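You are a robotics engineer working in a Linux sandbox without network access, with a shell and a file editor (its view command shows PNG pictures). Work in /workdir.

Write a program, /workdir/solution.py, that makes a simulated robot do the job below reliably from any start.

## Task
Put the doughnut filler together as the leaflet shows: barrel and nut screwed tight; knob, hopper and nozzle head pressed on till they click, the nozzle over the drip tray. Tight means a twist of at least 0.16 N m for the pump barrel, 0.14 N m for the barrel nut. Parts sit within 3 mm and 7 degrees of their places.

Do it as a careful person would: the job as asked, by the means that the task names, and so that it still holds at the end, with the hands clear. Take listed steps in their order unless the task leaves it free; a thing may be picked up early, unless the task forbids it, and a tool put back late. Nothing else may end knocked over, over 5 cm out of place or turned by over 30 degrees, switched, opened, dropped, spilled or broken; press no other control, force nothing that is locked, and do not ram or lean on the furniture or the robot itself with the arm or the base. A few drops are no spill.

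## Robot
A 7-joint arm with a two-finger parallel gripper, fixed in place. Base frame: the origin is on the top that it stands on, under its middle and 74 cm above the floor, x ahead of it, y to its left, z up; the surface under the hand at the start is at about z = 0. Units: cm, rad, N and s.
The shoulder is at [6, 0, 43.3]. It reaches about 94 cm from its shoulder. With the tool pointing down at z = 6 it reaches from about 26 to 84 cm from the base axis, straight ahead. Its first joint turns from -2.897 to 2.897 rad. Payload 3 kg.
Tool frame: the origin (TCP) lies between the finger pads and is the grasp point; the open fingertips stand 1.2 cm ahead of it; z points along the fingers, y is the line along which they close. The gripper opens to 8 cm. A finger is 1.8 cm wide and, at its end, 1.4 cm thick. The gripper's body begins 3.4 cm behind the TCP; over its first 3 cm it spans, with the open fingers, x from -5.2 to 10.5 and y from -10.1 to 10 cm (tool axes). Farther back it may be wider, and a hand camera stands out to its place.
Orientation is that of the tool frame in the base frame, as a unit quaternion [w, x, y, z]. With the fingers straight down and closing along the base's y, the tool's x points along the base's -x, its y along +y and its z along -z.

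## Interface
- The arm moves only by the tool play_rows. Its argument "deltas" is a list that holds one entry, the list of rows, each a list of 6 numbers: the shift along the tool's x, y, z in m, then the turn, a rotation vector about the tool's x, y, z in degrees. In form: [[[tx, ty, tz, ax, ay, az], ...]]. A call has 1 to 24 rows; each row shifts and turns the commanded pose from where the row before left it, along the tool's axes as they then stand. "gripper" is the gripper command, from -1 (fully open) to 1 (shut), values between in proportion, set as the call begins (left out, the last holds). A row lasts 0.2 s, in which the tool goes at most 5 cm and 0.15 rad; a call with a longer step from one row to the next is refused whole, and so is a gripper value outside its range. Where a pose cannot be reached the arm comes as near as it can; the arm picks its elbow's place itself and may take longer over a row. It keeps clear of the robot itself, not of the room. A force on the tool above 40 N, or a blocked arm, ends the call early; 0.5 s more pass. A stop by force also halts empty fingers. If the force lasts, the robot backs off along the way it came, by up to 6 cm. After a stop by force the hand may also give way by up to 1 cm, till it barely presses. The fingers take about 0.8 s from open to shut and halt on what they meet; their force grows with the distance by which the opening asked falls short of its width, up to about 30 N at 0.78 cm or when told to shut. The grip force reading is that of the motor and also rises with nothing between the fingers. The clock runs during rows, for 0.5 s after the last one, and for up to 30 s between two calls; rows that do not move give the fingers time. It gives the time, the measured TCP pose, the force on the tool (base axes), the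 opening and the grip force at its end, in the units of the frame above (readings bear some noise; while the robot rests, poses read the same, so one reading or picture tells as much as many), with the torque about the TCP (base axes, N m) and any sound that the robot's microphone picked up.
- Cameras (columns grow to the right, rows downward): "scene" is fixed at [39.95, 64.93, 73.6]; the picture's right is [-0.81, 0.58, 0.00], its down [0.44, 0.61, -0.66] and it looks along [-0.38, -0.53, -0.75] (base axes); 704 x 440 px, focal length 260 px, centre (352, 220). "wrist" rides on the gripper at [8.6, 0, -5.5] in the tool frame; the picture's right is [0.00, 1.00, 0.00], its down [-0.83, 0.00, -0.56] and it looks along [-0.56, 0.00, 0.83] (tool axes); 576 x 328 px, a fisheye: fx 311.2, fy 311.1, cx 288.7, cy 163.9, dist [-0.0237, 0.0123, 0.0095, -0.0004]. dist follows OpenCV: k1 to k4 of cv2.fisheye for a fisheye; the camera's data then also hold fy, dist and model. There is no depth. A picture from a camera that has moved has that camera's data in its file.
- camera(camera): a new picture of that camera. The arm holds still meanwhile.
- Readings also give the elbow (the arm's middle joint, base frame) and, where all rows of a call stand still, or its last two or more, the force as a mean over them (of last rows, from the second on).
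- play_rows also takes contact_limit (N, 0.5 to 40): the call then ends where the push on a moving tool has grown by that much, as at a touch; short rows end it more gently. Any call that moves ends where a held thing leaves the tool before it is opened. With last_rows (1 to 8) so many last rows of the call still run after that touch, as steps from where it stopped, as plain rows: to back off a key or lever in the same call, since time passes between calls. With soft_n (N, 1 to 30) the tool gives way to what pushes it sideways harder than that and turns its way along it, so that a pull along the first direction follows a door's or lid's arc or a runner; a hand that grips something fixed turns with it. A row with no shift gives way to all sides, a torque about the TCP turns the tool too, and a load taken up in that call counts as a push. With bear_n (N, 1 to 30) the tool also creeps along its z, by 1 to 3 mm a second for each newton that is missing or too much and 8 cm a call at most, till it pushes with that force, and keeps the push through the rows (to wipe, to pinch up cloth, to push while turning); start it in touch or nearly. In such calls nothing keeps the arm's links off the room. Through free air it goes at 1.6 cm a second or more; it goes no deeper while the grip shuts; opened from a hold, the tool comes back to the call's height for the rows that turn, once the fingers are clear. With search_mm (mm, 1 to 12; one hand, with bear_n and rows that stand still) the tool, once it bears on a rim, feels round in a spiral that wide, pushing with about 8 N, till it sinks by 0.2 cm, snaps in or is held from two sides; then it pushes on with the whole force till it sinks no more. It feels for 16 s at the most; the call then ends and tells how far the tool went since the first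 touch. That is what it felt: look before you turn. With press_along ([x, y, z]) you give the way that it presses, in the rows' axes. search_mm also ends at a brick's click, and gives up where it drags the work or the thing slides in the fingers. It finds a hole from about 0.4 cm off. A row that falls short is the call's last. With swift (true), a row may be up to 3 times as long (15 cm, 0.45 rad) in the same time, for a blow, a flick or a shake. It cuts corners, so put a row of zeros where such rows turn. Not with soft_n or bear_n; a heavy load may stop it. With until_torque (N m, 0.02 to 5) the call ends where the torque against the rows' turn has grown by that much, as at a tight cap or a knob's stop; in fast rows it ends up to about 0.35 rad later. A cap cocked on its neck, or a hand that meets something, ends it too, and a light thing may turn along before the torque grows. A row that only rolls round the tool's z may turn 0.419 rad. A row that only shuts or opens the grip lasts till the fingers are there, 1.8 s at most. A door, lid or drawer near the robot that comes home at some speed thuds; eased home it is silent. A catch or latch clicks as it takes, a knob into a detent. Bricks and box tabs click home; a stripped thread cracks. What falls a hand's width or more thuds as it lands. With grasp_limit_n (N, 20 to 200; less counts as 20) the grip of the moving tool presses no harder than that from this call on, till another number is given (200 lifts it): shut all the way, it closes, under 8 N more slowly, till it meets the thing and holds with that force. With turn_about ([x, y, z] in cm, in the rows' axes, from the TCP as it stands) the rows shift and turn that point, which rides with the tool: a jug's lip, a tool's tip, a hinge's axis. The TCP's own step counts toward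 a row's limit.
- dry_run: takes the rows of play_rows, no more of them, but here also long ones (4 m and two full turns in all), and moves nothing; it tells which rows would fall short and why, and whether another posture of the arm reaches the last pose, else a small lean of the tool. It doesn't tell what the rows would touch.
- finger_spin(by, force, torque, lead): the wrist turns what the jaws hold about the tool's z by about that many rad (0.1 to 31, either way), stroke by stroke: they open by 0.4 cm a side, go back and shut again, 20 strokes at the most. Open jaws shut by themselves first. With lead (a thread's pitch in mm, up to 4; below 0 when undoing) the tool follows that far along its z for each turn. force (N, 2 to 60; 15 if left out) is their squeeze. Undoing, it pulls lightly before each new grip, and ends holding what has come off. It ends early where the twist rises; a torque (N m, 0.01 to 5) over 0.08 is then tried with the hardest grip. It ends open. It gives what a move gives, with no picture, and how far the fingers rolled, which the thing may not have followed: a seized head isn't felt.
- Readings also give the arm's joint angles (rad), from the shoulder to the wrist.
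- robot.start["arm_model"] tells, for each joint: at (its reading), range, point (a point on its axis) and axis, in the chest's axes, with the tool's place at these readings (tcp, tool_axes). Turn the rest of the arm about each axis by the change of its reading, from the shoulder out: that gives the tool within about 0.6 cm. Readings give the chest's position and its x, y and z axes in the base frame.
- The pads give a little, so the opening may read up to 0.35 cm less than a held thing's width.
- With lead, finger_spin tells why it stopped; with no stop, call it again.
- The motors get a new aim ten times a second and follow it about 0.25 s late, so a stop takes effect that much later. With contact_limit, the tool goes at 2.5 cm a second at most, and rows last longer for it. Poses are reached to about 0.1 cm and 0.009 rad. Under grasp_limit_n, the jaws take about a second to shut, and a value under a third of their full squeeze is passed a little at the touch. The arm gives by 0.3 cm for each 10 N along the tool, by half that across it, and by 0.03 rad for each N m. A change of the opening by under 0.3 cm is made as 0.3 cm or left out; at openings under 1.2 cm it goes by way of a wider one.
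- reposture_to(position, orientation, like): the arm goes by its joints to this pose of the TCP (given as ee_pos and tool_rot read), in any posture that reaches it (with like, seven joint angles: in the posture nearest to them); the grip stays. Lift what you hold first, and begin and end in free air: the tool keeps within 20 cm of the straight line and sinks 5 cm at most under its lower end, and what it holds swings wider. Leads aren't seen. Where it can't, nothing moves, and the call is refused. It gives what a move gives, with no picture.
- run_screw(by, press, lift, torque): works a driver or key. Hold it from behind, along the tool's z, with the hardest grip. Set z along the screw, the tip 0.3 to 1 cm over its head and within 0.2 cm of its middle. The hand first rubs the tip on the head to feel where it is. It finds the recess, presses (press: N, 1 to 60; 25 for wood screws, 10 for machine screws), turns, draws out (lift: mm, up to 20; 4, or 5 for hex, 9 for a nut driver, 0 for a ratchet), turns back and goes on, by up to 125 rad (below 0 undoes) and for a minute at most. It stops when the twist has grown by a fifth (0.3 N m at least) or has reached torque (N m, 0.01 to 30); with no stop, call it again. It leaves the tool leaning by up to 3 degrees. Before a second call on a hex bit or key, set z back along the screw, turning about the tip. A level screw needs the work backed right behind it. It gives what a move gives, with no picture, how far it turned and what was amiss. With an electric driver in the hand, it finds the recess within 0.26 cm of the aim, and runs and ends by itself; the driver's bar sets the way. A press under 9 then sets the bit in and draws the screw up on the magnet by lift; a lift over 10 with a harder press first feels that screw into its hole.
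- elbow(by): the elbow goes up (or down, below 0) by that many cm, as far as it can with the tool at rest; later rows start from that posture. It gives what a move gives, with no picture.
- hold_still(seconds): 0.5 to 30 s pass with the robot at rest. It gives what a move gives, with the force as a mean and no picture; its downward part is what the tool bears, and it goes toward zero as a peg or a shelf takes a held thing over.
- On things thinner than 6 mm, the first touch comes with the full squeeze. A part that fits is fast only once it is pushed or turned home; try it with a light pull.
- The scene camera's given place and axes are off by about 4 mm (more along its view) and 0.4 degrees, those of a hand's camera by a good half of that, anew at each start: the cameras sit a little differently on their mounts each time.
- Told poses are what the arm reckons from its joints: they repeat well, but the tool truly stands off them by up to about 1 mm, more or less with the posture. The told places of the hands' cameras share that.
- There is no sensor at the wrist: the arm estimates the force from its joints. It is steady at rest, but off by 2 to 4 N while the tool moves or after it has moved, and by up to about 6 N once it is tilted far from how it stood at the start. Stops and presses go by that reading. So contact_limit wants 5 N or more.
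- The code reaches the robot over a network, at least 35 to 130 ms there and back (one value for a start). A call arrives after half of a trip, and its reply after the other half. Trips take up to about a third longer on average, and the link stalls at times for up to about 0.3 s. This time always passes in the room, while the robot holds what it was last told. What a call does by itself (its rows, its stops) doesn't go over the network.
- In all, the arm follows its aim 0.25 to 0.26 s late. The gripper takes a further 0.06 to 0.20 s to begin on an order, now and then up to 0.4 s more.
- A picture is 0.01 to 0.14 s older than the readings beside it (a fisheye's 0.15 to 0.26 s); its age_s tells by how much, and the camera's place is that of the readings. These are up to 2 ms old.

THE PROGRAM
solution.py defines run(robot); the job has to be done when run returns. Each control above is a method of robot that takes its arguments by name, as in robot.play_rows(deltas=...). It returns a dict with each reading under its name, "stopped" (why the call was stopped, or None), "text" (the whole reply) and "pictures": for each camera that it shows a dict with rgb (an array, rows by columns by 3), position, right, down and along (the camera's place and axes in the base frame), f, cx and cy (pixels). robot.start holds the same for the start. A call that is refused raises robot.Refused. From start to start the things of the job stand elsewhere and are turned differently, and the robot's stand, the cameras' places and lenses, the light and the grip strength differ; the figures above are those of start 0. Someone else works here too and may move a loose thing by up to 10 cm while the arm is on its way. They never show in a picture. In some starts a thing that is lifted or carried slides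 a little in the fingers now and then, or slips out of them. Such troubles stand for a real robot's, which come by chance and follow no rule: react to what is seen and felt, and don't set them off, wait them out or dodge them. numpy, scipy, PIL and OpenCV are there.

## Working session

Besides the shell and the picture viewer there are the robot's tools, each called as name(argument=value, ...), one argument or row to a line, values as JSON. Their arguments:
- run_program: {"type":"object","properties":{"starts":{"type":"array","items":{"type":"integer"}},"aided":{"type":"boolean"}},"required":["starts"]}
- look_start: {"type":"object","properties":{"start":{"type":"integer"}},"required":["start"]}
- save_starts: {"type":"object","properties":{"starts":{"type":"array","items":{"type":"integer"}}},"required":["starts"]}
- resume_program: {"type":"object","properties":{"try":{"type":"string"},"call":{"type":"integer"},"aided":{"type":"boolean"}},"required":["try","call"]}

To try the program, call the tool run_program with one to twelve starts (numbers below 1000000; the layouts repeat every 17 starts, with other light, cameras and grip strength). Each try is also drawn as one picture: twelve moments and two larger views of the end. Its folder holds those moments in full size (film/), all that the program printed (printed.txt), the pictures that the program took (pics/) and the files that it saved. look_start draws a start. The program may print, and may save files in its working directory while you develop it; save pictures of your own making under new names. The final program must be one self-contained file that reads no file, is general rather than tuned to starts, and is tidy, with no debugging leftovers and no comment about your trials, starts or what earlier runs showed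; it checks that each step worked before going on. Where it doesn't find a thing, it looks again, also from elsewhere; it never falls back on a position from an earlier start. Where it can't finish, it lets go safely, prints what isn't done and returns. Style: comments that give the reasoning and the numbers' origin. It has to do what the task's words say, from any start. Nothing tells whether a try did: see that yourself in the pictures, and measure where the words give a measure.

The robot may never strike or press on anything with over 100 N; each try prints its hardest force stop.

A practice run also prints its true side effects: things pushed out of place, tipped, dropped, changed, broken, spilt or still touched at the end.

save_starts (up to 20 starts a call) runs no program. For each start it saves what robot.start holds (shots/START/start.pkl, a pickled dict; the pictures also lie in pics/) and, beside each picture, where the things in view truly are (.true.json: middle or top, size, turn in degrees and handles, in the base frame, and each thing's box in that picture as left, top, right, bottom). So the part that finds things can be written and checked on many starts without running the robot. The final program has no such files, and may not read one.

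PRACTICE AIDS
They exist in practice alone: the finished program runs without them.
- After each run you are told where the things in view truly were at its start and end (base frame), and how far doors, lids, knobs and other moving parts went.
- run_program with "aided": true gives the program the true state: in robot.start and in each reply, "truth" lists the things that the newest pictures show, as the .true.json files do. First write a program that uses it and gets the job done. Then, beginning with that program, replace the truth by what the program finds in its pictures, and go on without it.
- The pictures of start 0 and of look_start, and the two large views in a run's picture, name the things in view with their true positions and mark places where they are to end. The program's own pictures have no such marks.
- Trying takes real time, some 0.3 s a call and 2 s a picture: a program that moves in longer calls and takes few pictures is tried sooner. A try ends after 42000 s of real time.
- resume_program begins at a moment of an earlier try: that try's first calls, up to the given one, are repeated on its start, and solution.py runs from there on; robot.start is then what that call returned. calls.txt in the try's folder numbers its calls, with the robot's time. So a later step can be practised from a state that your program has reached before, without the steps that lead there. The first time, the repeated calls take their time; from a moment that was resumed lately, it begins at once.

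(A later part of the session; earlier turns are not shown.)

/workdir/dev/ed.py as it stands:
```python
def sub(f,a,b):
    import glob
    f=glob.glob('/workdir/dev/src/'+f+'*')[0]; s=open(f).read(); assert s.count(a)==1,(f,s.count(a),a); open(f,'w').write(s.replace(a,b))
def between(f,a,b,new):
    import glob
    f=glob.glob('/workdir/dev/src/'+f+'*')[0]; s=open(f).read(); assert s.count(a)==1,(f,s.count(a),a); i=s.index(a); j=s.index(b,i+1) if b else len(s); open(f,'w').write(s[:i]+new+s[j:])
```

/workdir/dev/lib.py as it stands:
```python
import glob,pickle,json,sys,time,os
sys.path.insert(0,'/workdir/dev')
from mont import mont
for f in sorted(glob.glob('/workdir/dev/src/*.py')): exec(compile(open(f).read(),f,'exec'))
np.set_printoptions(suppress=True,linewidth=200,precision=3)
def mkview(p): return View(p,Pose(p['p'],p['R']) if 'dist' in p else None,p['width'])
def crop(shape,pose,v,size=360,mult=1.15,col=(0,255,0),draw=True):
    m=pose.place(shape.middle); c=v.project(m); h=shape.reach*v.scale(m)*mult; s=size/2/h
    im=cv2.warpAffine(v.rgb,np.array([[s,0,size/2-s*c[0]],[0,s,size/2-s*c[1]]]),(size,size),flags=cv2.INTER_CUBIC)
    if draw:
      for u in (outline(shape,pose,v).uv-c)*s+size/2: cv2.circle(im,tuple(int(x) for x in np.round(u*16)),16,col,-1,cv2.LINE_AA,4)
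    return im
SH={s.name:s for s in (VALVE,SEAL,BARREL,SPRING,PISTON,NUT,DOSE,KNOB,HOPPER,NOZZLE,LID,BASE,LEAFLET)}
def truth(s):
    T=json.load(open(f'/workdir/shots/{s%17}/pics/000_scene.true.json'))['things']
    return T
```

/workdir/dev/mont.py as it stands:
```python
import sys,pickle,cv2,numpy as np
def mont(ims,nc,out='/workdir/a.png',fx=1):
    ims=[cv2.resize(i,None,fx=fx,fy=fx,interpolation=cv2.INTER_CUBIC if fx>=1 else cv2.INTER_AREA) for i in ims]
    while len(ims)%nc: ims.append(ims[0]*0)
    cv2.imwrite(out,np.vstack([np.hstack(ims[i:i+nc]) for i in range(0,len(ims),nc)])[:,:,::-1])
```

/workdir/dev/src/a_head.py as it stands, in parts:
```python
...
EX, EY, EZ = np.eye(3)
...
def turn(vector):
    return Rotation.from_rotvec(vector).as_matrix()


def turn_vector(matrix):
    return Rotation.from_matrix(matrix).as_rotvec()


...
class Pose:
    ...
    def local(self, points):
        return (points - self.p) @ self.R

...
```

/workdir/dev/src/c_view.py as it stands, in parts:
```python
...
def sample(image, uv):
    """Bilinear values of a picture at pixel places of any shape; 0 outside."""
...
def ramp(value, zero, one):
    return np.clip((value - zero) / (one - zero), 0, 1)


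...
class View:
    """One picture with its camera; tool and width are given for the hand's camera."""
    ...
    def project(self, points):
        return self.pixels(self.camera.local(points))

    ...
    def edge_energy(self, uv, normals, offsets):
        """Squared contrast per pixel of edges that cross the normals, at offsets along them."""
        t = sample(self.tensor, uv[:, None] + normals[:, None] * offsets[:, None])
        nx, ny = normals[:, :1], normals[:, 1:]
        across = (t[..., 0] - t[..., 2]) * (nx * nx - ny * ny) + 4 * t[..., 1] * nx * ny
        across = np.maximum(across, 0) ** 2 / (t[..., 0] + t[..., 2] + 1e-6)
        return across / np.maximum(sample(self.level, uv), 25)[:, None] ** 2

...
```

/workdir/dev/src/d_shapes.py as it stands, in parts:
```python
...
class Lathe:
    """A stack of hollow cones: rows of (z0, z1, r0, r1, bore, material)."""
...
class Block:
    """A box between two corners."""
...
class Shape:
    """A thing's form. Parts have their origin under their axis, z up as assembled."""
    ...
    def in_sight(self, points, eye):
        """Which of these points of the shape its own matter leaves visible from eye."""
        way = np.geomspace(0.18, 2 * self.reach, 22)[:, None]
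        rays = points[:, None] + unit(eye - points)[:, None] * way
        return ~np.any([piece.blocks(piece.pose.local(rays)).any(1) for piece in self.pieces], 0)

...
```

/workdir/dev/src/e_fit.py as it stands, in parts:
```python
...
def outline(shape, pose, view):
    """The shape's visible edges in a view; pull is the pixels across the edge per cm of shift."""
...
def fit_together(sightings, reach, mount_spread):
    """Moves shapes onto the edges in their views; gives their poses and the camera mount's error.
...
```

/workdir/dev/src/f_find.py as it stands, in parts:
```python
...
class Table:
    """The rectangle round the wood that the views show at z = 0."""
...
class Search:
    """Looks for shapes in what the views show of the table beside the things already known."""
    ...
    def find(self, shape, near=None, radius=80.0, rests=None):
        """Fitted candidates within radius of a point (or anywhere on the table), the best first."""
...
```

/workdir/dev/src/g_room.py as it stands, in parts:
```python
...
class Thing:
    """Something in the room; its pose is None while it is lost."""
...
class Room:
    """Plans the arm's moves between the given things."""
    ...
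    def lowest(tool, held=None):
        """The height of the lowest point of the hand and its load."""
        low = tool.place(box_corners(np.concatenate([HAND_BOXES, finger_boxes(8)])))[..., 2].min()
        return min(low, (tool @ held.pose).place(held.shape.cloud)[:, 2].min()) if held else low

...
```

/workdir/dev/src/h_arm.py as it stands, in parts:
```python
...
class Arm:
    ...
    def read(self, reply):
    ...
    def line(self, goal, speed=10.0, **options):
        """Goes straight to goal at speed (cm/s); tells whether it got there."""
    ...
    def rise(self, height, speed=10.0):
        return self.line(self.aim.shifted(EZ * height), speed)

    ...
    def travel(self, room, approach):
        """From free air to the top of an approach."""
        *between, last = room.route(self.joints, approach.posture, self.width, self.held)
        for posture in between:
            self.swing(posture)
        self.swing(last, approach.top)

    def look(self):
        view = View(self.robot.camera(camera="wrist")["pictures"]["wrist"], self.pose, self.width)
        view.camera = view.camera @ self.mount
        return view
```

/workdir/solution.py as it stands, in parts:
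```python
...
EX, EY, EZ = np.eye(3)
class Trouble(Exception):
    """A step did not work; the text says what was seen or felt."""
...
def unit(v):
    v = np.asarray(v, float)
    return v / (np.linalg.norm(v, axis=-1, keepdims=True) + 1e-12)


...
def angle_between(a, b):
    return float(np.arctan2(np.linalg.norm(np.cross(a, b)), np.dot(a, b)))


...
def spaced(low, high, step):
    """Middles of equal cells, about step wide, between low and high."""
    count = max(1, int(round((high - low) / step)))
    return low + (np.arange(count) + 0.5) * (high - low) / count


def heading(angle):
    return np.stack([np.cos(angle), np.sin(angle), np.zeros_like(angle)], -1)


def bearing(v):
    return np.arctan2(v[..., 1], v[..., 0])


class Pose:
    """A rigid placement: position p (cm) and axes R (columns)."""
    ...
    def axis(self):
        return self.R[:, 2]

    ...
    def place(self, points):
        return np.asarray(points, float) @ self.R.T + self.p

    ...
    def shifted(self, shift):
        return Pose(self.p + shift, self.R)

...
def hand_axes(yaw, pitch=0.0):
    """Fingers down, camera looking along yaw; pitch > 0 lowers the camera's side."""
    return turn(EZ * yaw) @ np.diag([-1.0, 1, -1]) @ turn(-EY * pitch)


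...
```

```bash
cd /workdir && cat > dev/src/i_place.py <<'E'
# ------------------------------------------------------------ looking round

class Workplace:
    """What is known of the things on the table, and the looking that finds it out."""

    def __init__(self, arm):
        self.arm = arm
        self.table = Table(View(arm.robot.start["pictures"]["scene"]))
        # Big and plain things come first: what they cover cannot then be taken for a small one.
        self.things = [Thing(STAND, Pose(), loose=False)]
        self.things += [Thing(shape, loose=False) for shape in (LEAFLET, BASE, MAT, MAT)]
        self.things += [Thing(shape) for shape in (LID, HOPPER, BARREL, SEAL, SEAL, DOSE, NOZZLE, PISTON,
                                                   NUT, KNOB, SPRING, VALVE, VALVE)]
        self.base = self.things[2]

    def known(self, *without):
        return [t for t in self.things if t.pose and t not in without]

    def room(self, *without):
        return Room(self.arm.kinematics, self.table, self.known(*without))

    def search(self, views, thing):
        """A search among the other things; mats and what lies on them do not rule each other out."""
        others = [t for t in self.known(thing) if t.shape is not MAT or thing.shape is MAT]
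        return Search(views, self.table, [(t.shape, t.pose) for t in others])

    def survey(self):
        """Pictures of the whole table from two arcs, with the hand above the leaflet's 27 cm."""
        arm, views = self.arm, []
        foot = arm.kinematics.shoulder * [1, 1, 0]
        for radii, pitch, angles in (([35], -0.5, range(-90, 91, 30)), (range(62, 45, -2), -0.25, range(100, -101, -20))):
            across = self.table.pose.R[:, self.table.half.argmin()]
            ahead = bearing(across * np.sign(across @ (self.table.pose.p - foot)))
            for yaw in ahead + np.radians(angles):
                room = self.room()
                for radius in radii:
                    tool = Pose(foot + heading(yaw) * radius + EZ * 32, hand_axes(yaw, pitch))
                    approach = room.approach(tool, arm.width, 0)
                    if approach.cost < 1:
                        arm.travel(room, approach)
                        views.append(arm.look())
                        self.table.add(views[-1])
                        break
        return views

    def look_at(self, thing, target, earlier=(), pitches=(0.15, -0.15, -0.45)):
        """A clear, close picture of a point of a thing, from another side than the earlier ones."""
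        arm, room, options = self.arm, self.room(), []
        others = self.room(thing)
        for rank, pitch in enumerate(pitches):
            for yaw in spaced(0, 2 * np.pi, 0.35):
                tool = Pose(R=hand_axes(yaw, pitch))
                camera = tool @ arm.camera
                tool = tool.shifted(target - camera.p)
                nearest = max(18, (room.lowest(tool) - SAFE_HEIGHT) / camera.axis[2])
                sight = others.tree.query(target - camera.axis * np.arange(2.5, nearest)[:, None])[0].min()
                alike = sum(ramp(angle_between(camera.axis, unit(target - v.camera.p)), 0.8, 0) for v in earlier)
                options += [(0.5 * rank + 3 * ramp(sight, 2.0, 0.7) + 4 * alike + extra / 6,
                             tool.shifted(-camera.axis * (nearest + extra))) for extra in (0, 6, 12)]
        best, least = None, np.inf
        for cost, tool in sorted(options, key=lambda option: option[0]):
            approach = room.approach(tool, arm.width, 0, limit=least - cost)
            if approach.tool:
                cost += approach.cost + 0.3 * np.abs(approach.posture - arm.joints).max()
                if cost < least:
                    best, least = approach, cost
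        if best is None:
            raise Trouble(f"the {thing.shape.name} cannot be looked at from anywhere")
        arm.travel(room, best)
        return arm.look()


E
cat > dev/mk.py <<'E'
"""usage: mk.py [extra.py]  -> solution.py from src (+ extra)"""
import glob,sys
s=''.join(open(f).read() for f in sorted(glob.glob('/workdir/dev/src/*.py')))
for f in sys.argv[1:]: s+='\n'+(sys.stdin.read() if f=='-' else open(f).read())
open('/workdir/solution.py','w').write(s.rstrip()+'\n'); compile(s,'solution.py','exec')
E
cat > dev/dbg.py <<'E'
import pickle,time
np.set_printoptions(suppress=True,linewidth=200,precision=2)
LOG=open('log.txt','w'); PICS=[]
def L(*a): print(*a,file=LOG,flush=True)
class Spy:
    def __init__(s,r): s.r=r; s.start=r.start; s.Refused=r.Refused; s.o=r.start; s.tag=''; s.n=0; s.all=open('all.txt','w'); s.truth=[]
    def __getattr__(s,name):
        def f(**k):
            try: o=getattr(s.r,name)(**k)
            except s.Refused as e: print('  refused',name,e,file=s.all,flush=True); raise
            s.n+=1
            if name=='camera':
                w,*v=s.o['tool_rot']; p=dict(o['pictures'][k['camera']]); s.truth=o.get('truth') or []
                p.update(tag=s.tag,n=s.n,p=np.array(s.o['ee_pos']),R=Rotation.from_quat([*v,w]).as_matrix(),width=s.o['width'],q=np.array(s.o['joint angles']),truth=o.get('truth')); PICS.append(p)
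                print(s.n,'camera',len(PICS)-1,s.tag,file=s.all,flush=True)
            elif 'ee_pos' in o:
                s.o=o; ex={a:b for a,b in o.items() if not a.startswith('stop') and a not in('text','clock','ee_pos','tool_rot','contact_force','moment','width','grasp_force','joint angles','elbow',"joints allow a turn about the tool's z of",'truth','pictures','chest position','chest axes','arm_model','mean force')}
                s.line=f"t{o['clock']} p{o['ee_pos']} F{o['contact_force']} Mz{o['moment'][2]} w{o['width']}/{o['grasp_force']:.0f} {(o.get('stopped') or '').split('; the commanded')[0].replace('the force on the tool changed by as much as was asked','touch')} {ex or ''}"
                print(s.n,name[:6],{a:b for a,b in k.items() if a not in('deltas','position','orientation','like')} or '',s.line,'q',np.array(o['joint angles']),file=s.all,flush=True)
            return o
        return f
def run(robot):
    global SPY
    SPY=Spy(robot)
    try: job(SPY)
    finally: pickle.dump(PICS,open('pics.pkl','wb'))
E
python3 dev/mk.py dev/dbg.py - <<'E'
def job(r):
    arm=Arm(r); W=Workplace(arm); arm.rise(max(0,32-arm.aim.p[2])); r.tag='survey'; views=W.survey()
    for t in W.things[1:]:
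        F=W.search(views,t).find(t.shape); t.pose=F[0].pose; L(t.shape.name,round(F[0].score,2),t.middle)
    r.tag='base'; V=[]
    for i in range(10): V.append(W.look_at(W.base,W.base.pose.place([INLET,PUMP,OUTLET][i%3]),V,[(0.25,0),(-.45,-.2)][i%2]))
    for k,t in enumerate(W.things):
        if t.loose:
            r.tag=f'{t.shape.name}{k}'; V=[]
            for i in range(4): V.append(W.look_at(t,t.middle,V,(.15,-.15,-.45) if i<3 else (.55,.3)))
    L(r.line)
E
```

```text
(no output)
```

run_program(
  starts=[2,16],
)

```text
start 2: the program crashed; ended at 237 s after 145 calls; force stops 0; side effects: none; picture: runs/012_start2/film.png
truly, at the start (base frame, cm): filler base middle [37.0, 2.6, 3.7], turned -38.0 degrees; valve middle [43.4, 28.6, 1.8], turned -175.0 degrees; seal ring middle [24.1, 21.0, 1.0], turned 142.0 degrees; valve middle [43.0, -24.1, 2.3], turned 74.0 degrees; seal ring middle [30.3, 25.2, 1.0], turned -141.0 degrees; hopper lid middle [65.6, -30.4, 2.2], turned 74.0 degrees; spring middle [22.9, -11.4, 2.6], turned -10.0 degrees; piston middle [32.6, -17.2, 4.5], turned -104.0 degrees; dose ring middle [58.6, -21.4, 1.1], turned -83.0 degrees; hopper middle [21.9, 35.3, 6.0], turned 56.0 degrees; nozzle head middle [-5.8, 29.8, 2.3], turned -161.0 degrees; pump barrel middle [44.1, 15.3, 2.0], turned -58.0 degrees; barrel nut middle [54.1, -11.5, 1.3], turned -16.0 degrees; pump knob middle [11.3, 29.7, 2.0], turned 66.0 degrees; leaflet middle [73.5, 3.7, 13.3], turned -44.0 degrees; drying mat middle [58.2, -20.9, 0.3], turned -30.0 degrees
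truly, at the end (base frame, cm): filler base middle [37.0, 2.6, 3.7], turned -38.0 degrees; valve middle [43.4, 28.6, 1.8], turned -175.0 degrees; seal ring middle [24.1, 21.0, 1.0], turned 142.0 degrees; valve middle [43.0, -24.1, 2.3], turned 74.0 degrees; seal ring middle [30.3, 25.2, 1.0], turned -141.0 degrees; hopper lid middle [65.6, -30.4, 2.2], turned 74.0 degrees; spring middle [22.9, -11.4, 2.6], turned -10.0 degrees; piston middle [32.6, -17.2, 4.5], turned -104.0 degrees; dose ring middle [58.6, -21.4, 1.1], turned -83.0 degrees; hopper middle [21.9, 35.3, 6.0], turned 56.0 degrees; nozzle head middle [-5.8, 29.8, 2.3], turned -161.0 degrees; pump barrel middle [44.1, 15.3, 2.0], turned -58.0 degrees; barrel nut middle [54.1, -11.5, 1.3], turned -16.0 degrees; pump knob middle [11.3, 29.7, 2.0], turned 66.0 degrees; drying mat middle [58.2, -20.9, 0.3], turned -30.0 degrees; slate disc middle [99.0, -74.2, 0.5], turned -45.0 degrees
Traceback (most recent call last):
  File "solution.py", line 1092, in run
    try: job(SPY)
         ~~~^^^^^
  File "solution.py", line 1104, in job
    for i in range(4): V.append(W.look_at(t,t.middle,V,(.15,-.15,-.45) if i<3 else (.55,.3)))
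                                ~~~~~~~~~^^^^^^^^^^^^^^^^^^^^^^^^^^^^^^^^^^^^^^^^^^^^^^^^^^^
  File "solution.py", line 1062, in look_at
    raise Trouble(f"the {thing.shape.name} cannot be looked at from anywhere")
<run_path>.Trouble: the pump knob cannot be looked at from anywhere

start 16: the program ran to its end; ended at 311 s after 177 calls; force stops 0; side effects: none; picture: runs/012_start16/film.png
truly, at the start (base frame, cm): filler base middle [34.2, 9.5, 3.7], turned -49.0 degrees; valve middle [39.2, 35.6, 1.8], turned 42.0 degrees; seal ring middle [9.9, 25.5, 1.0], turned -45.0 degrees; valve middle [42.8, -4.7, 0.8], turned 39.0 degrees; seal ring middle [-4.7, 24.9, 0.5], turned 149.0 degrees; hopper lid middle [73.2, -18.4, 2.0], turned -25.0 degrees; spring middle [56.4, 6.6, 2.6], turned -173.0 degrees; piston middle [47.2, -33.8, 4.5], turned -100.0 degrees; dose ring middle [40.2, -16.7, 0.6], turned -128.0 degrees; hopper middle [5.4, 46.1, 3.9], turned 93.0 degrees; nozzle head middle [28.0, 46.4, 2.2], turned 125.0 degrees; pump barrel middle [51.6, -9.0, 2.5], turned 48.0 degrees; barrel nut middle [63.3, -8.9, 1.3], turned -66.0 degrees; pump knob middle [25.2, -3.8, 1.5], turned -88.0 degrees; leaflet middle [74.5, 12.3, 13.3], turned -45.0 degrees; drying mat middle [59.7, -9.6, 0.3], turned -51.0 degrees
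truly, at the end (base frame, cm): filler base middle [34.2, 9.5, 3.7], turned -49.0 degrees; valve middle [39.2, 35.6, 1.8], turned 42.0 degrees; seal ring middle [9.9, 25.5, 1.0], turned -45.0 degrees; valve middle [42.8, -4.7, 0.8], turned 39.0 degrees; seal ring middle [-4.7, 24.9, 0.5], turned 149.0 degrees; hopper lid middle [73.2, -18.4, 2.0], turned -25.0 degrees; spring middle [56.4, 6.6, 2.6], turned -173.0 degrees; piston middle [47.2, -33.8, 4.5], turned -100.0 degrees; dose ring middle [40.2, -16.7, 0.6], turned -128.0 degrees; hopper middle [5.4, 46.1, 3.9], turned 93.0 degrees; nozzle head middle [28.0, 46.4, 2.2], turned 125.0 degrees; pump barrel middle [51.6, -9.0, 2.5], turned 48.0 degrees; barrel nut middle [63.3, -8.9, 1.3], turned -66.0 degrees; pump knob middle [25.2, -3.8, 1.5], turned -88.0 degrees; drying mat middle [59.7, -9.6, 0.3], turned -51.0 degrees; leaflet middle [74.5, 12.3, 13.3], turned -45.0 degrees
```

```bash
cd /workdir && cat > dev/cal.py <<'E'
exec(open('/workdir/dev/lib.py').read())
def alltruth(s):
    T={}
    for k in (s%17,s%17+17):
        for t in json.load(open(f'/workdir/shots/{k}/pics/000_scene.true.json'))['things']: T[(t['name'],tuple(t['centre']))]=t
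    return list(T.values())
def truebase(s):
    b=[t for t in alltruth(s) if t['name']=='filler base'][0]; return Pose([*b['centre'][:2],0],turn(EZ*np.radians(b['yaw'])))
def load(d):
    s=int(d.split('start')[1]); P=pickle.load(open(d+'/pics.pkl','rb')); V={}
    for p in P: V.setdefault(p['tag'],[]).append(mkview(p))
    B=truebase(s); M=Pose()
    for reach in (.6,.2):
        (B,),m=fit_together([Sighting(BASE,B,V['base'],[.5,.5,.02,1e-4,1e-4,.02])],reach,[.3]*3+[.006]*3); M=M@m
        for vs in V.values():
            for v in vs: v.camera=v.camera@m
    return s,V,B,M
E
python3 - <<'E'
exec(open('/workdir/dev/cal.py').read())
for d in ('runs/012_start16','runs/012_start2'):
    s,V,B,M=load(d); print(len(V['survey']),B.p,np.degrees(turn_vector(B.R)),M.p,turn_vector(M.R))
    print('per view shifts',[np.round((fit(BASE,B,[v],[.3,.3,.3,1e-4,1e-4,1e-4],.2).p-B.p)*100).astype(int).tolist() for v in V['base']])
    for pc in BASE.pieces:
        sh=Shape('x','pale',pc,step=.8); sh.in_sight=lambda pts,eye:BASE.in_sight(pts,eye)
        print(B.local(fit(sh,B,V['base'],[.3,.3,.3,1e-5,1e-5,1e-5],.3).p))
ims=[]
for i in (0,2,4,6):
    v=V['base'][i]; c=v.project(B.place([INLET,PUMP,OUTLET][i%3]+EZ)); s=4.;size=400
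    im=cv2.warpAffine(v.rgb,np.array([[s,0,size/2-s*c[0]],[0,s,size/2-s*c[1]]]),(size,size),flags=cv2.INTER_CUBIC)
    for u in (outline(BASE,B,v).uv-c)*s+size/2: cv2.circle(im,tuple(int(x) for x in np.round(u*16)),16,(0,255,0),-1,cv2.LINE_AA,4)
    ims.append(im)
cv2.imwrite('a.png',np.hstack(ims[:3])[...,::-1])
E
```

```text
11 [34.479  9.949 -0.091] [ -0.002   0.001 -48.68 ] [ 0.219 -0.062 -0.306] [-0.001 -0.002  0.001]
per view shifts [[1, 4, 10], [3, 5, -6], [0, -20, 6], [12, -16, -31], [-4, 0, -4], [0, -22, 52], [-1, 13, 13], [1, 1, -5], [-6, 1, -13], [-25, 9, 66]]
[ 0.232 -0.423  0.735]
[-0.082  0.028 -0.005]
[ 0.102 -0.288 -0.022]
[ 0.004 -0.002 -0.001]
[ 0.037  0.021 -0.034]
[-0.024  0.007 -0.022]
14 [37.108  3.069 -0.064] [ -0.002  -0.001 -37.642] [0.046 0.154 0.444] [-0.008 -0.008  0.002]
per view shifts [[0, 6, 5], [0, 5, 2], [-8, -26, 19], [6, -7, -21], [8, -2, 8], [0, -10, -7], [-7, -1, -4], [1, 2, -1], [1, -6, 4], [-36, -1, 63]]
[ 0.202 -0.536  0.624]
[-0.117  0.036  0.014]
[ 0.043 -0.292 -0.12 ]
[-0.056  0.004 -0.029]
[ 0.005  0.018 -0.046]
[-0.015  0.002 -0.009]
```

View /workdir/a.png

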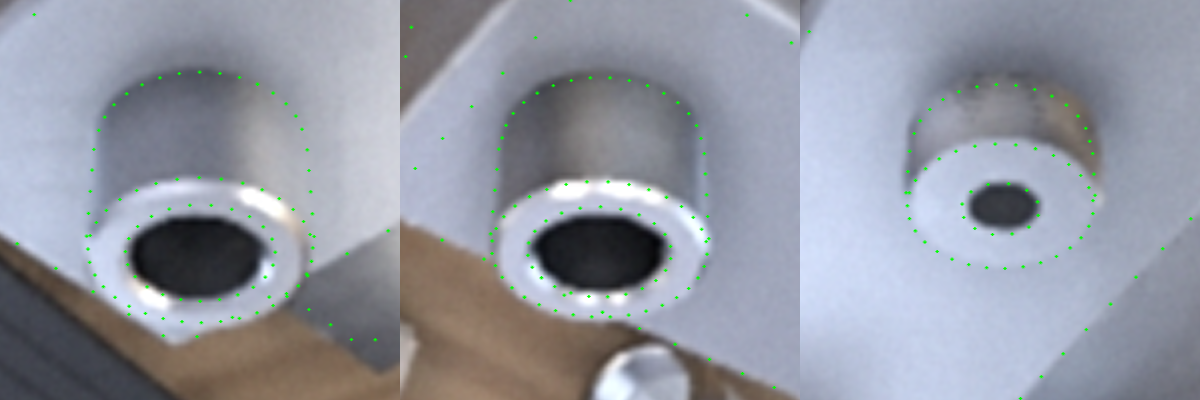

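```bash
cd /workdir && cat >> dev/cal.py <<'E'
def truepose(t):
    sh=SH[t['name']]; R=turn(EZ*np.radians(t['yaw']))@turn(EY*np.radians(t['tilt']))
    return Pose(np.array(t['centre'])-R@((sh.cloud.min(0)+sh.cloud.max(0))/2),R)
def load(d):
    s=int(d.split('start')[1]); P=pickle.load(open(d+'/pics.pkl','rb')); V={}
    for p in P: V.setdefault(p['tag'],[]).append(mkview(p))
    parts={}
    for tag,vs in V.items():
        n=tag.rstrip('0123456789')
        if n in SH:
            aim=vs[0].camera.place([0,0,21]); t=min([t for t in alltruth(s) if t['name']==n],key=lambda t:np.linalg.norm(aim-t['centre']))
            if t['tilt']==0 or n=='pump barrel': parts[tag]=[SH[n],truepose(t),vs,truepose(t)]
    M=Pose(); use=[p for p in parts.values() if p[0] in(SEAL,DOSE,LID,VALVE,PISTON)]
    for p in use: p[1].p[2]=round(p[1].p[2]*2)/2
    for reach in (.6,.2):
        ps,m=fit_together([Sighting(p[0],p[1],p[2],[.3,.3,.003,1e-4,1e-4,.02]) for p in use],reach,[.3]*3+[.006]*3); M=M@m
        for p,q in zip(use,ps): p[1]=q
        for vs in V.values():
            for v in vs: v.camera=v.camera@m
    for p in parts.values():
        if p[0] is not BARREL: p[1].p[2]=round(p[1].p[2]*2)/2
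        p[1]=fit(p[0],p[1],p[2],[.2,.2,.001,1e-4,1e-4,.02] if p[0] is not BARREL else [.2,.2,.1,.02,.02,.02],.2)
    return s,V,parts,M
def emap(pts,tan,views,vis=None):
    """pts (...,n,3), tan (n,3): mean saturated oriented edge energy"""
    tot=0;cnt=0
    for v in views:
        uv=v.project(pts); n=unit(v.project(pts+tan*.01)-uv)[...,::-1]*[1,-1]
        e=np.sqrt(v.edge_energy(uv.reshape(-1,2),n.reshape(-1,2),np.zeros(1))).reshape(uv.shape[:-1])
        tot=tot+(e/(e+.05)).sum(-1); cnt=cnt+sample(v.open,uv).sum(-1)
    return tot/(cnt+1)
def panel(E,u,z,px,marks=()):
    im=cv2.cvtColor((255*np.clip((E-np.median(E))/(E.max()-np.median(E)),0,1)[::-1]).astype('u1'),cv2.COLOR_GRAY2BGR)
    f=px*(u[1]-u[0]); im=cv2.resize(im,None,fx=f,fy=f,interpolation=cv2.INTER_LINEAR); H=im.shape[0]
    X=lambda a:int((a-u[0])*px+f/2); Y=lambda b:int(H-(b-z[0])*px-f/2)
    for a in range(int(np.ceil(u[0])),int(u[-1])+1): cv2.line(im,(X(a),H-6),(X(a),H),(0,200,255)); cv2.putText(im,str(a),(X(a)+1,H-2),0,.3,(0,200,255))
    for b in range(0,int(z[-1])+1): cv2.line(im,(0,Y(b)),(6,Y(b)),(0,200,255))
    for b,a in marks: cv2.circle(im,(X(a),Y(b)),2,(0,0,255),-1)
    return im
def peaks(E,u,z,n=8):
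    from scipy.ndimage import maximum_filter
    I=np.argwhere((E==maximum_filter(E,7))); I=sorted(I,key=lambda i:-E[tuple(i)])[:n]
    return ' '.join(f'({u[j]:.2f},{z[i]:.2f}):{E[i,j]*100:.0f}' for i,j in I)
E
python3 - <<'E'
exec(open('/workdir/dev/cal.py').read())
D=[load(d) for d in ('runs/012_start16','runs/012_start2')]
for s,V,parts,M in D: print(M.p,turn_vector(M.R),[((p[1].p-p[3].p)[:2]*100).round().astype(int).tolist() for p in parts.values()])
z=np.arange(-.5,6,.04); ims=[]
Bs=[Pose(truebase(16).p,turn(EZ*np.radians(-48.68))),Pose(truebase(2).p,turn(EZ*np.radians(-37.64)))]
for ax,u,run in ((EY,np.arange(-9,9,.04),np.linspace(-11,5,9)),(EY,np.arange(-9,9,.04),np.linspace(8,12,6)),(EX,np.arange(-14.5,14.5,.04),np.linspace(1,5.5,6)),(EX,np.arange(-14.5,14.5,.04),np.linspace(-6,-2,6))):
    tan=EX+EY-ax; pts=z[:,None,None,None]*EZ+u[:,None,None]*ax+run[:,None]*tan
    E=sum(emap(B.place(pts),B.R@tan,d[1]['base']) for B,d in zip(Bs,D))/2
    print(peaks(E,u,z)); ims.append(panel(E,u,z,28))
cv2.imwrite('a.png',np.hstack([np.vstack(ims[:2]),np.vstack(ims[2:])]))
v=D[0][1]['base']; cv2.imwrite('b.png',np.hstack([v[4].rgb[::-1,::-1],v[8].rgb[::-1,::-1]])[...,::-1])
E
```

```text
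[ 0.101 -0.223 -0.523] [-0.005  0.002 -0.002] [[7, -5], [5, -6], [-2, 4], [9, -6], [-2, -2], [3, -9], [-1, -6], [3, -1], [-2, -6]]
[-0.041  0.271  0.503] [-0.002 -0.005  0.004] [[-1, -5], [-12, -14], [1, 1], [4, -2], [0, 4], [2, -2], [-11, 8], [3, 0], [0, 0]]
(-7.96,1.18):73 (6.92,5.14):67 (0.08,5.14):55 (-9.00,0.34):49 (-7.36,2.78):40 (7.92,1.30):38 (7.96,1.02):38 (8.00,3.14):36
(-7.16,2.34):83 (-7.72,1.82):71 (0.08,5.02):63 (-7.52,0.94):60 (6.92,5.18):57 (-7.84,0.50):56 (-8.04,0.34):55 (-7.96,1.14):55
(-12.38,5.14):73 (12.50,5.14):61 (-13.38,4.62):49 (-13.10,4.78):48 (-12.90,4.86):48 (-13.26,4.10):42 (13.54,1.14):41 (13.82,2.86):39
(-13.42,1.10):67 (13.18,2.14):64 (13.02,2.26):63 (13.46,1.18):59 (13.50,1.50):59 (13.34,0.54):58 (13.38,0.38):58 (6.70,2.30):56
```

View /workdir/a.png

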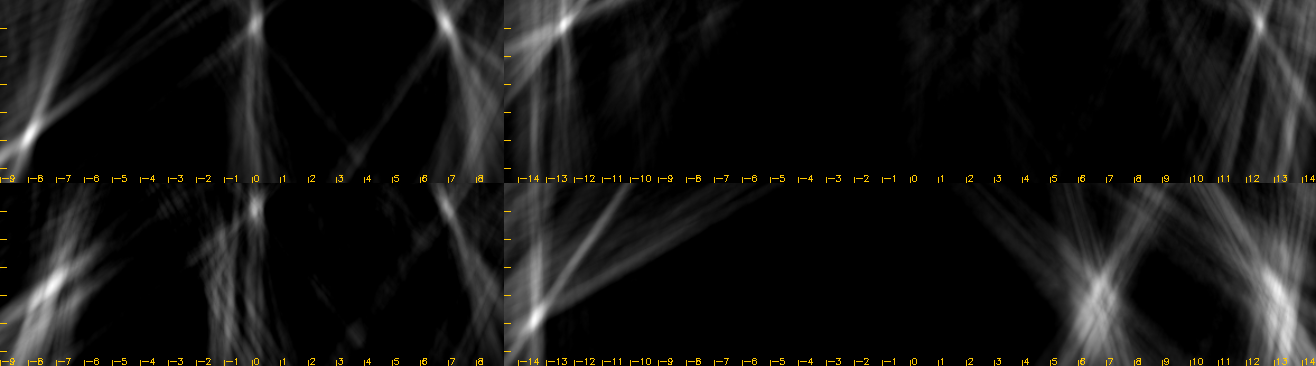

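View /workdir/b.png

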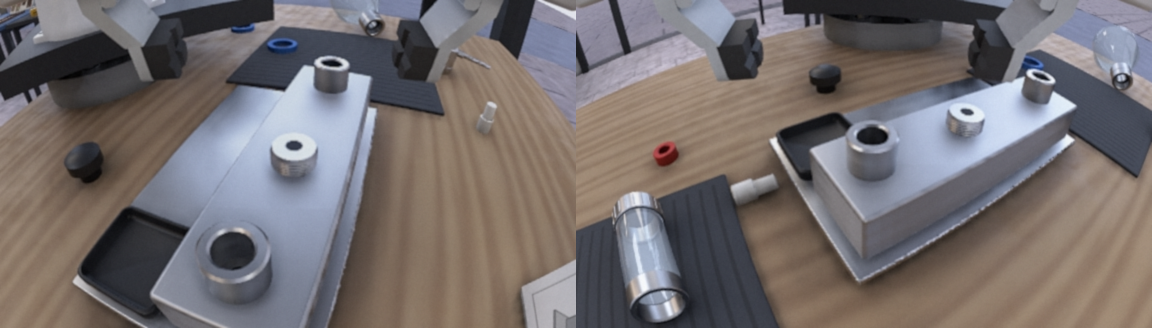

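```bash
cd /workdir && rm a.png; python3 - <<'E'
exec(open('/workdir/dev/ed.py').read())
between('d_','DECK = 5.4','LEAFLET =','''DECK = 5.2      # the top of the base's block
INLET, PUMP, OUTLET = (np.array([x, 3.5, DECK]) for x in (-8.5, 2.0, 10.0))
BASE = Shape("filler base", "pale",
             Block([-13.47, -7.97, 0.8], [13.47, 7.97, 1.18], "steel"),
             Block([-12.44, 0.07, 1.18], [12.44, 6.93, DECK - 0.05], "steel"),
             Block([6.7, -7.2, 1.18], [13.3, -0.6, 2.3], "black"),
             Lathe([(0, 2.2, 1.5, 1.5, 0.9, "steel")], Pose(INLET)),
             Lathe([(0, 1.4, 1.3, 1.3, 0.45, "steel")], Pose(PUMP)),
             Lathe([(0, 2.2, 1.5, 1.5, 0.9, "steel")], Pose(OUTLET)), step=0.8)
''')
exec(open('/workdir/dev/cal.py').read())
D=[load(d) for d in ('runs/012_start16','runs/012_start2')]
Bs=[fit(BASE,truebase(d[0]),d[1]['base'],[.3,.3,.1,1e-4,1e-4,.02],.3) for d in D]
for B,d in zip(Bs,D):
    print(B.p,np.degrees(turn_vector(B.R)))
    print('per view shifts',[np.round((fit(BASE,B,[v],[.3,.3,.3,1e-4,1e-4,1e-4],.2).p-B.p)*100).astype(int).tolist() for v in d[1]['base']])
    for pc in BASE.pieces[2:]:
        sh=Shape('x','pale',pc,step=.8); sh.in_sight=lambda pts,eye:BASE.in_sight(pts,eye)
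        print(B.local(fit(sh,B,d[1]['base'],[.3,.3,.3,1e-5,1e-5,1e-5],.3).p),end=' ')
    print()
a=spaced(0,2*np.pi,.15); ims=[]
def rz(name,items,R,H,marks):
    u=np.arange(.2,R+.4,.025); z=np.arange(-.4,H+.4,.025); pts=z[:,None,None,None]*EZ+u[:,None,None]*heading(a)
    E=sum(emap(P.place(pts),heading(a+np.pi/2)@P.R.T,vs) for P,vs in items)/len(items)
    print(name,peaks(E,u,z,7)); im=panel(E,u,z,44,marks); ims.append(np.pad(im,((530-im.shape[0],0),(0,4),(0,0)),constant_values=60))
rz('socket',[(B@Pose(p),d[1]['base']) for B,d in zip(Bs,D) for p in (INLET,OUTLET)],1.5,2.2,BASE.pieces[3].rims)
rz('stub',[(B@Pose(PUMP),d[1]['base']) for B,d in zip(Bs,D)],1.5,2.2,BASE.pieces[4].rims)
for sh in (VALVE,SEAL,BARREL,PISTON,NUT,DOSE,KNOB,HOPPER,NOZZLE,LID):
    rz(sh.name,[(p[1],p[2]) for d in D for p in d[2].values() if p[0] is sh],sh.cloud[:,0].max(),sh.height,sh.pieces[0].rims)
cv2.imwrite('a.png',np.hstack(ims))
E
```

```text
[34.189  9.52  -0.108] [ -0.      0.    -48.406]
per view shifts [[13, 11, 14], [-7, 0, 5], [-8, -10, 6], [5, -3, -1], [14, -3, 13], [5, -15, 23], [1, -2, 6], [-13, -1, 6], [14, 4, 10], [9, -1, 0]]
[-0.02  -0.262 -0.199] [-0.209 -0.009 -0.011] [-0.026  0.028 -0.055] [-0.031 -0.003 -0.053] 
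[36.845  2.656 -0.037] [ -0.001  -0.003 -37.603]
per view shifts [[-14, 0, -6], [2, 6, -15], [6, 3, -4], [9, -8, -21], [-8, -1, -4], [11, 0, -4], [-10, -18, -13], [6, 8, -17], [8, 6, -1], [11, -4, -24]]
[-0.007 -0.193 -0.164] [-0.099  0.014 -0.016] [-0.034 -0.002 -0.053] [-0.063 -0.024  0.003] 
socket (0.87,2.18):70 (1.45,2.15):50 (1.50,0.08):32 (0.45,1.20):28 (0.40,1.78):28 (0.20,1.50):27 (0.30,0.48):27
stub (0.47,1.33):76 (1.25,1.30):40 (1.40,0.18):32 (0.40,0.05):20 (0.42,0.35):20 (0.25,-0.20):18 (0.42,2.23):17
valve (0.60,3.53):69 (0.85,1.63):44 (0.87,0.20):39 (0.20,3.98):32 (0.20,0.93):30 (0.20,3.10):22 (0.85,0.90):21
seal ring (1.52,0.85):82 (2.30,0.88):80 (1.40,0.45):65 (2.37,0.18):64 (1.65,-0.07):56 (0.92,0.03):42 (0.80,1.05):32
pump barrel (1.87,-0.05):43 (1.55,-0.05):43 (1.80,8.55):42 (1.92,1.60):33 (1.77,7.23):33 (0.20,8.75):33 (1.50,1.63):31
piston (0.40,8.90):60 (1.42,1.90):54 (0.60,2.05):45 (0.62,7.90):44 (0.35,7.98):40 (1.45,0.88):38 (1.45,0.23):35
barrel nut (0.62,1.50):40 (2.50,1.53):25 (2.47,-0.02):22 (0.20,1.98):20 (0.20,0.98):18 (0.30,1.10):17 (1.77,0.50):17
dose ring (0.62,1.15):83 (1.30,1.15):74 (1.40,0.33):60 (1.00,1.50):59 (1.05,0.80):56 (0.28,0.70):52 (1.52,0.68):51
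pump knob (1.90,2.45):65 (1.15,0.00):44 (1.95,1.50):43 (1.32,3.00):32 (1.17,1.48):24 (0.20,0.38):24 (0.95,1.20):23
hopper (5.00,11.03):49 (4.75,11.10):49 (0.92,2.88):47 (2.10,3.00):37 (2.10,1.18):36 (2.20,1.00):30 (0.72,0.25):30
nozzle head (2.15,4.18):55 (1.65,4.70):52 (2.17,3.38):29 (2.15,2.90):29 (2.12,3.23):29 (2.20,3.05):28 (2.17,1.15):27
hopper lid (5.25,0.98):80 (0.97,0.95):36 (1.05,3.10):34 (0.90,3.33):29 (0.32,0.20):25 (4.72,-0.32):24 (2.32,3.68):23
```

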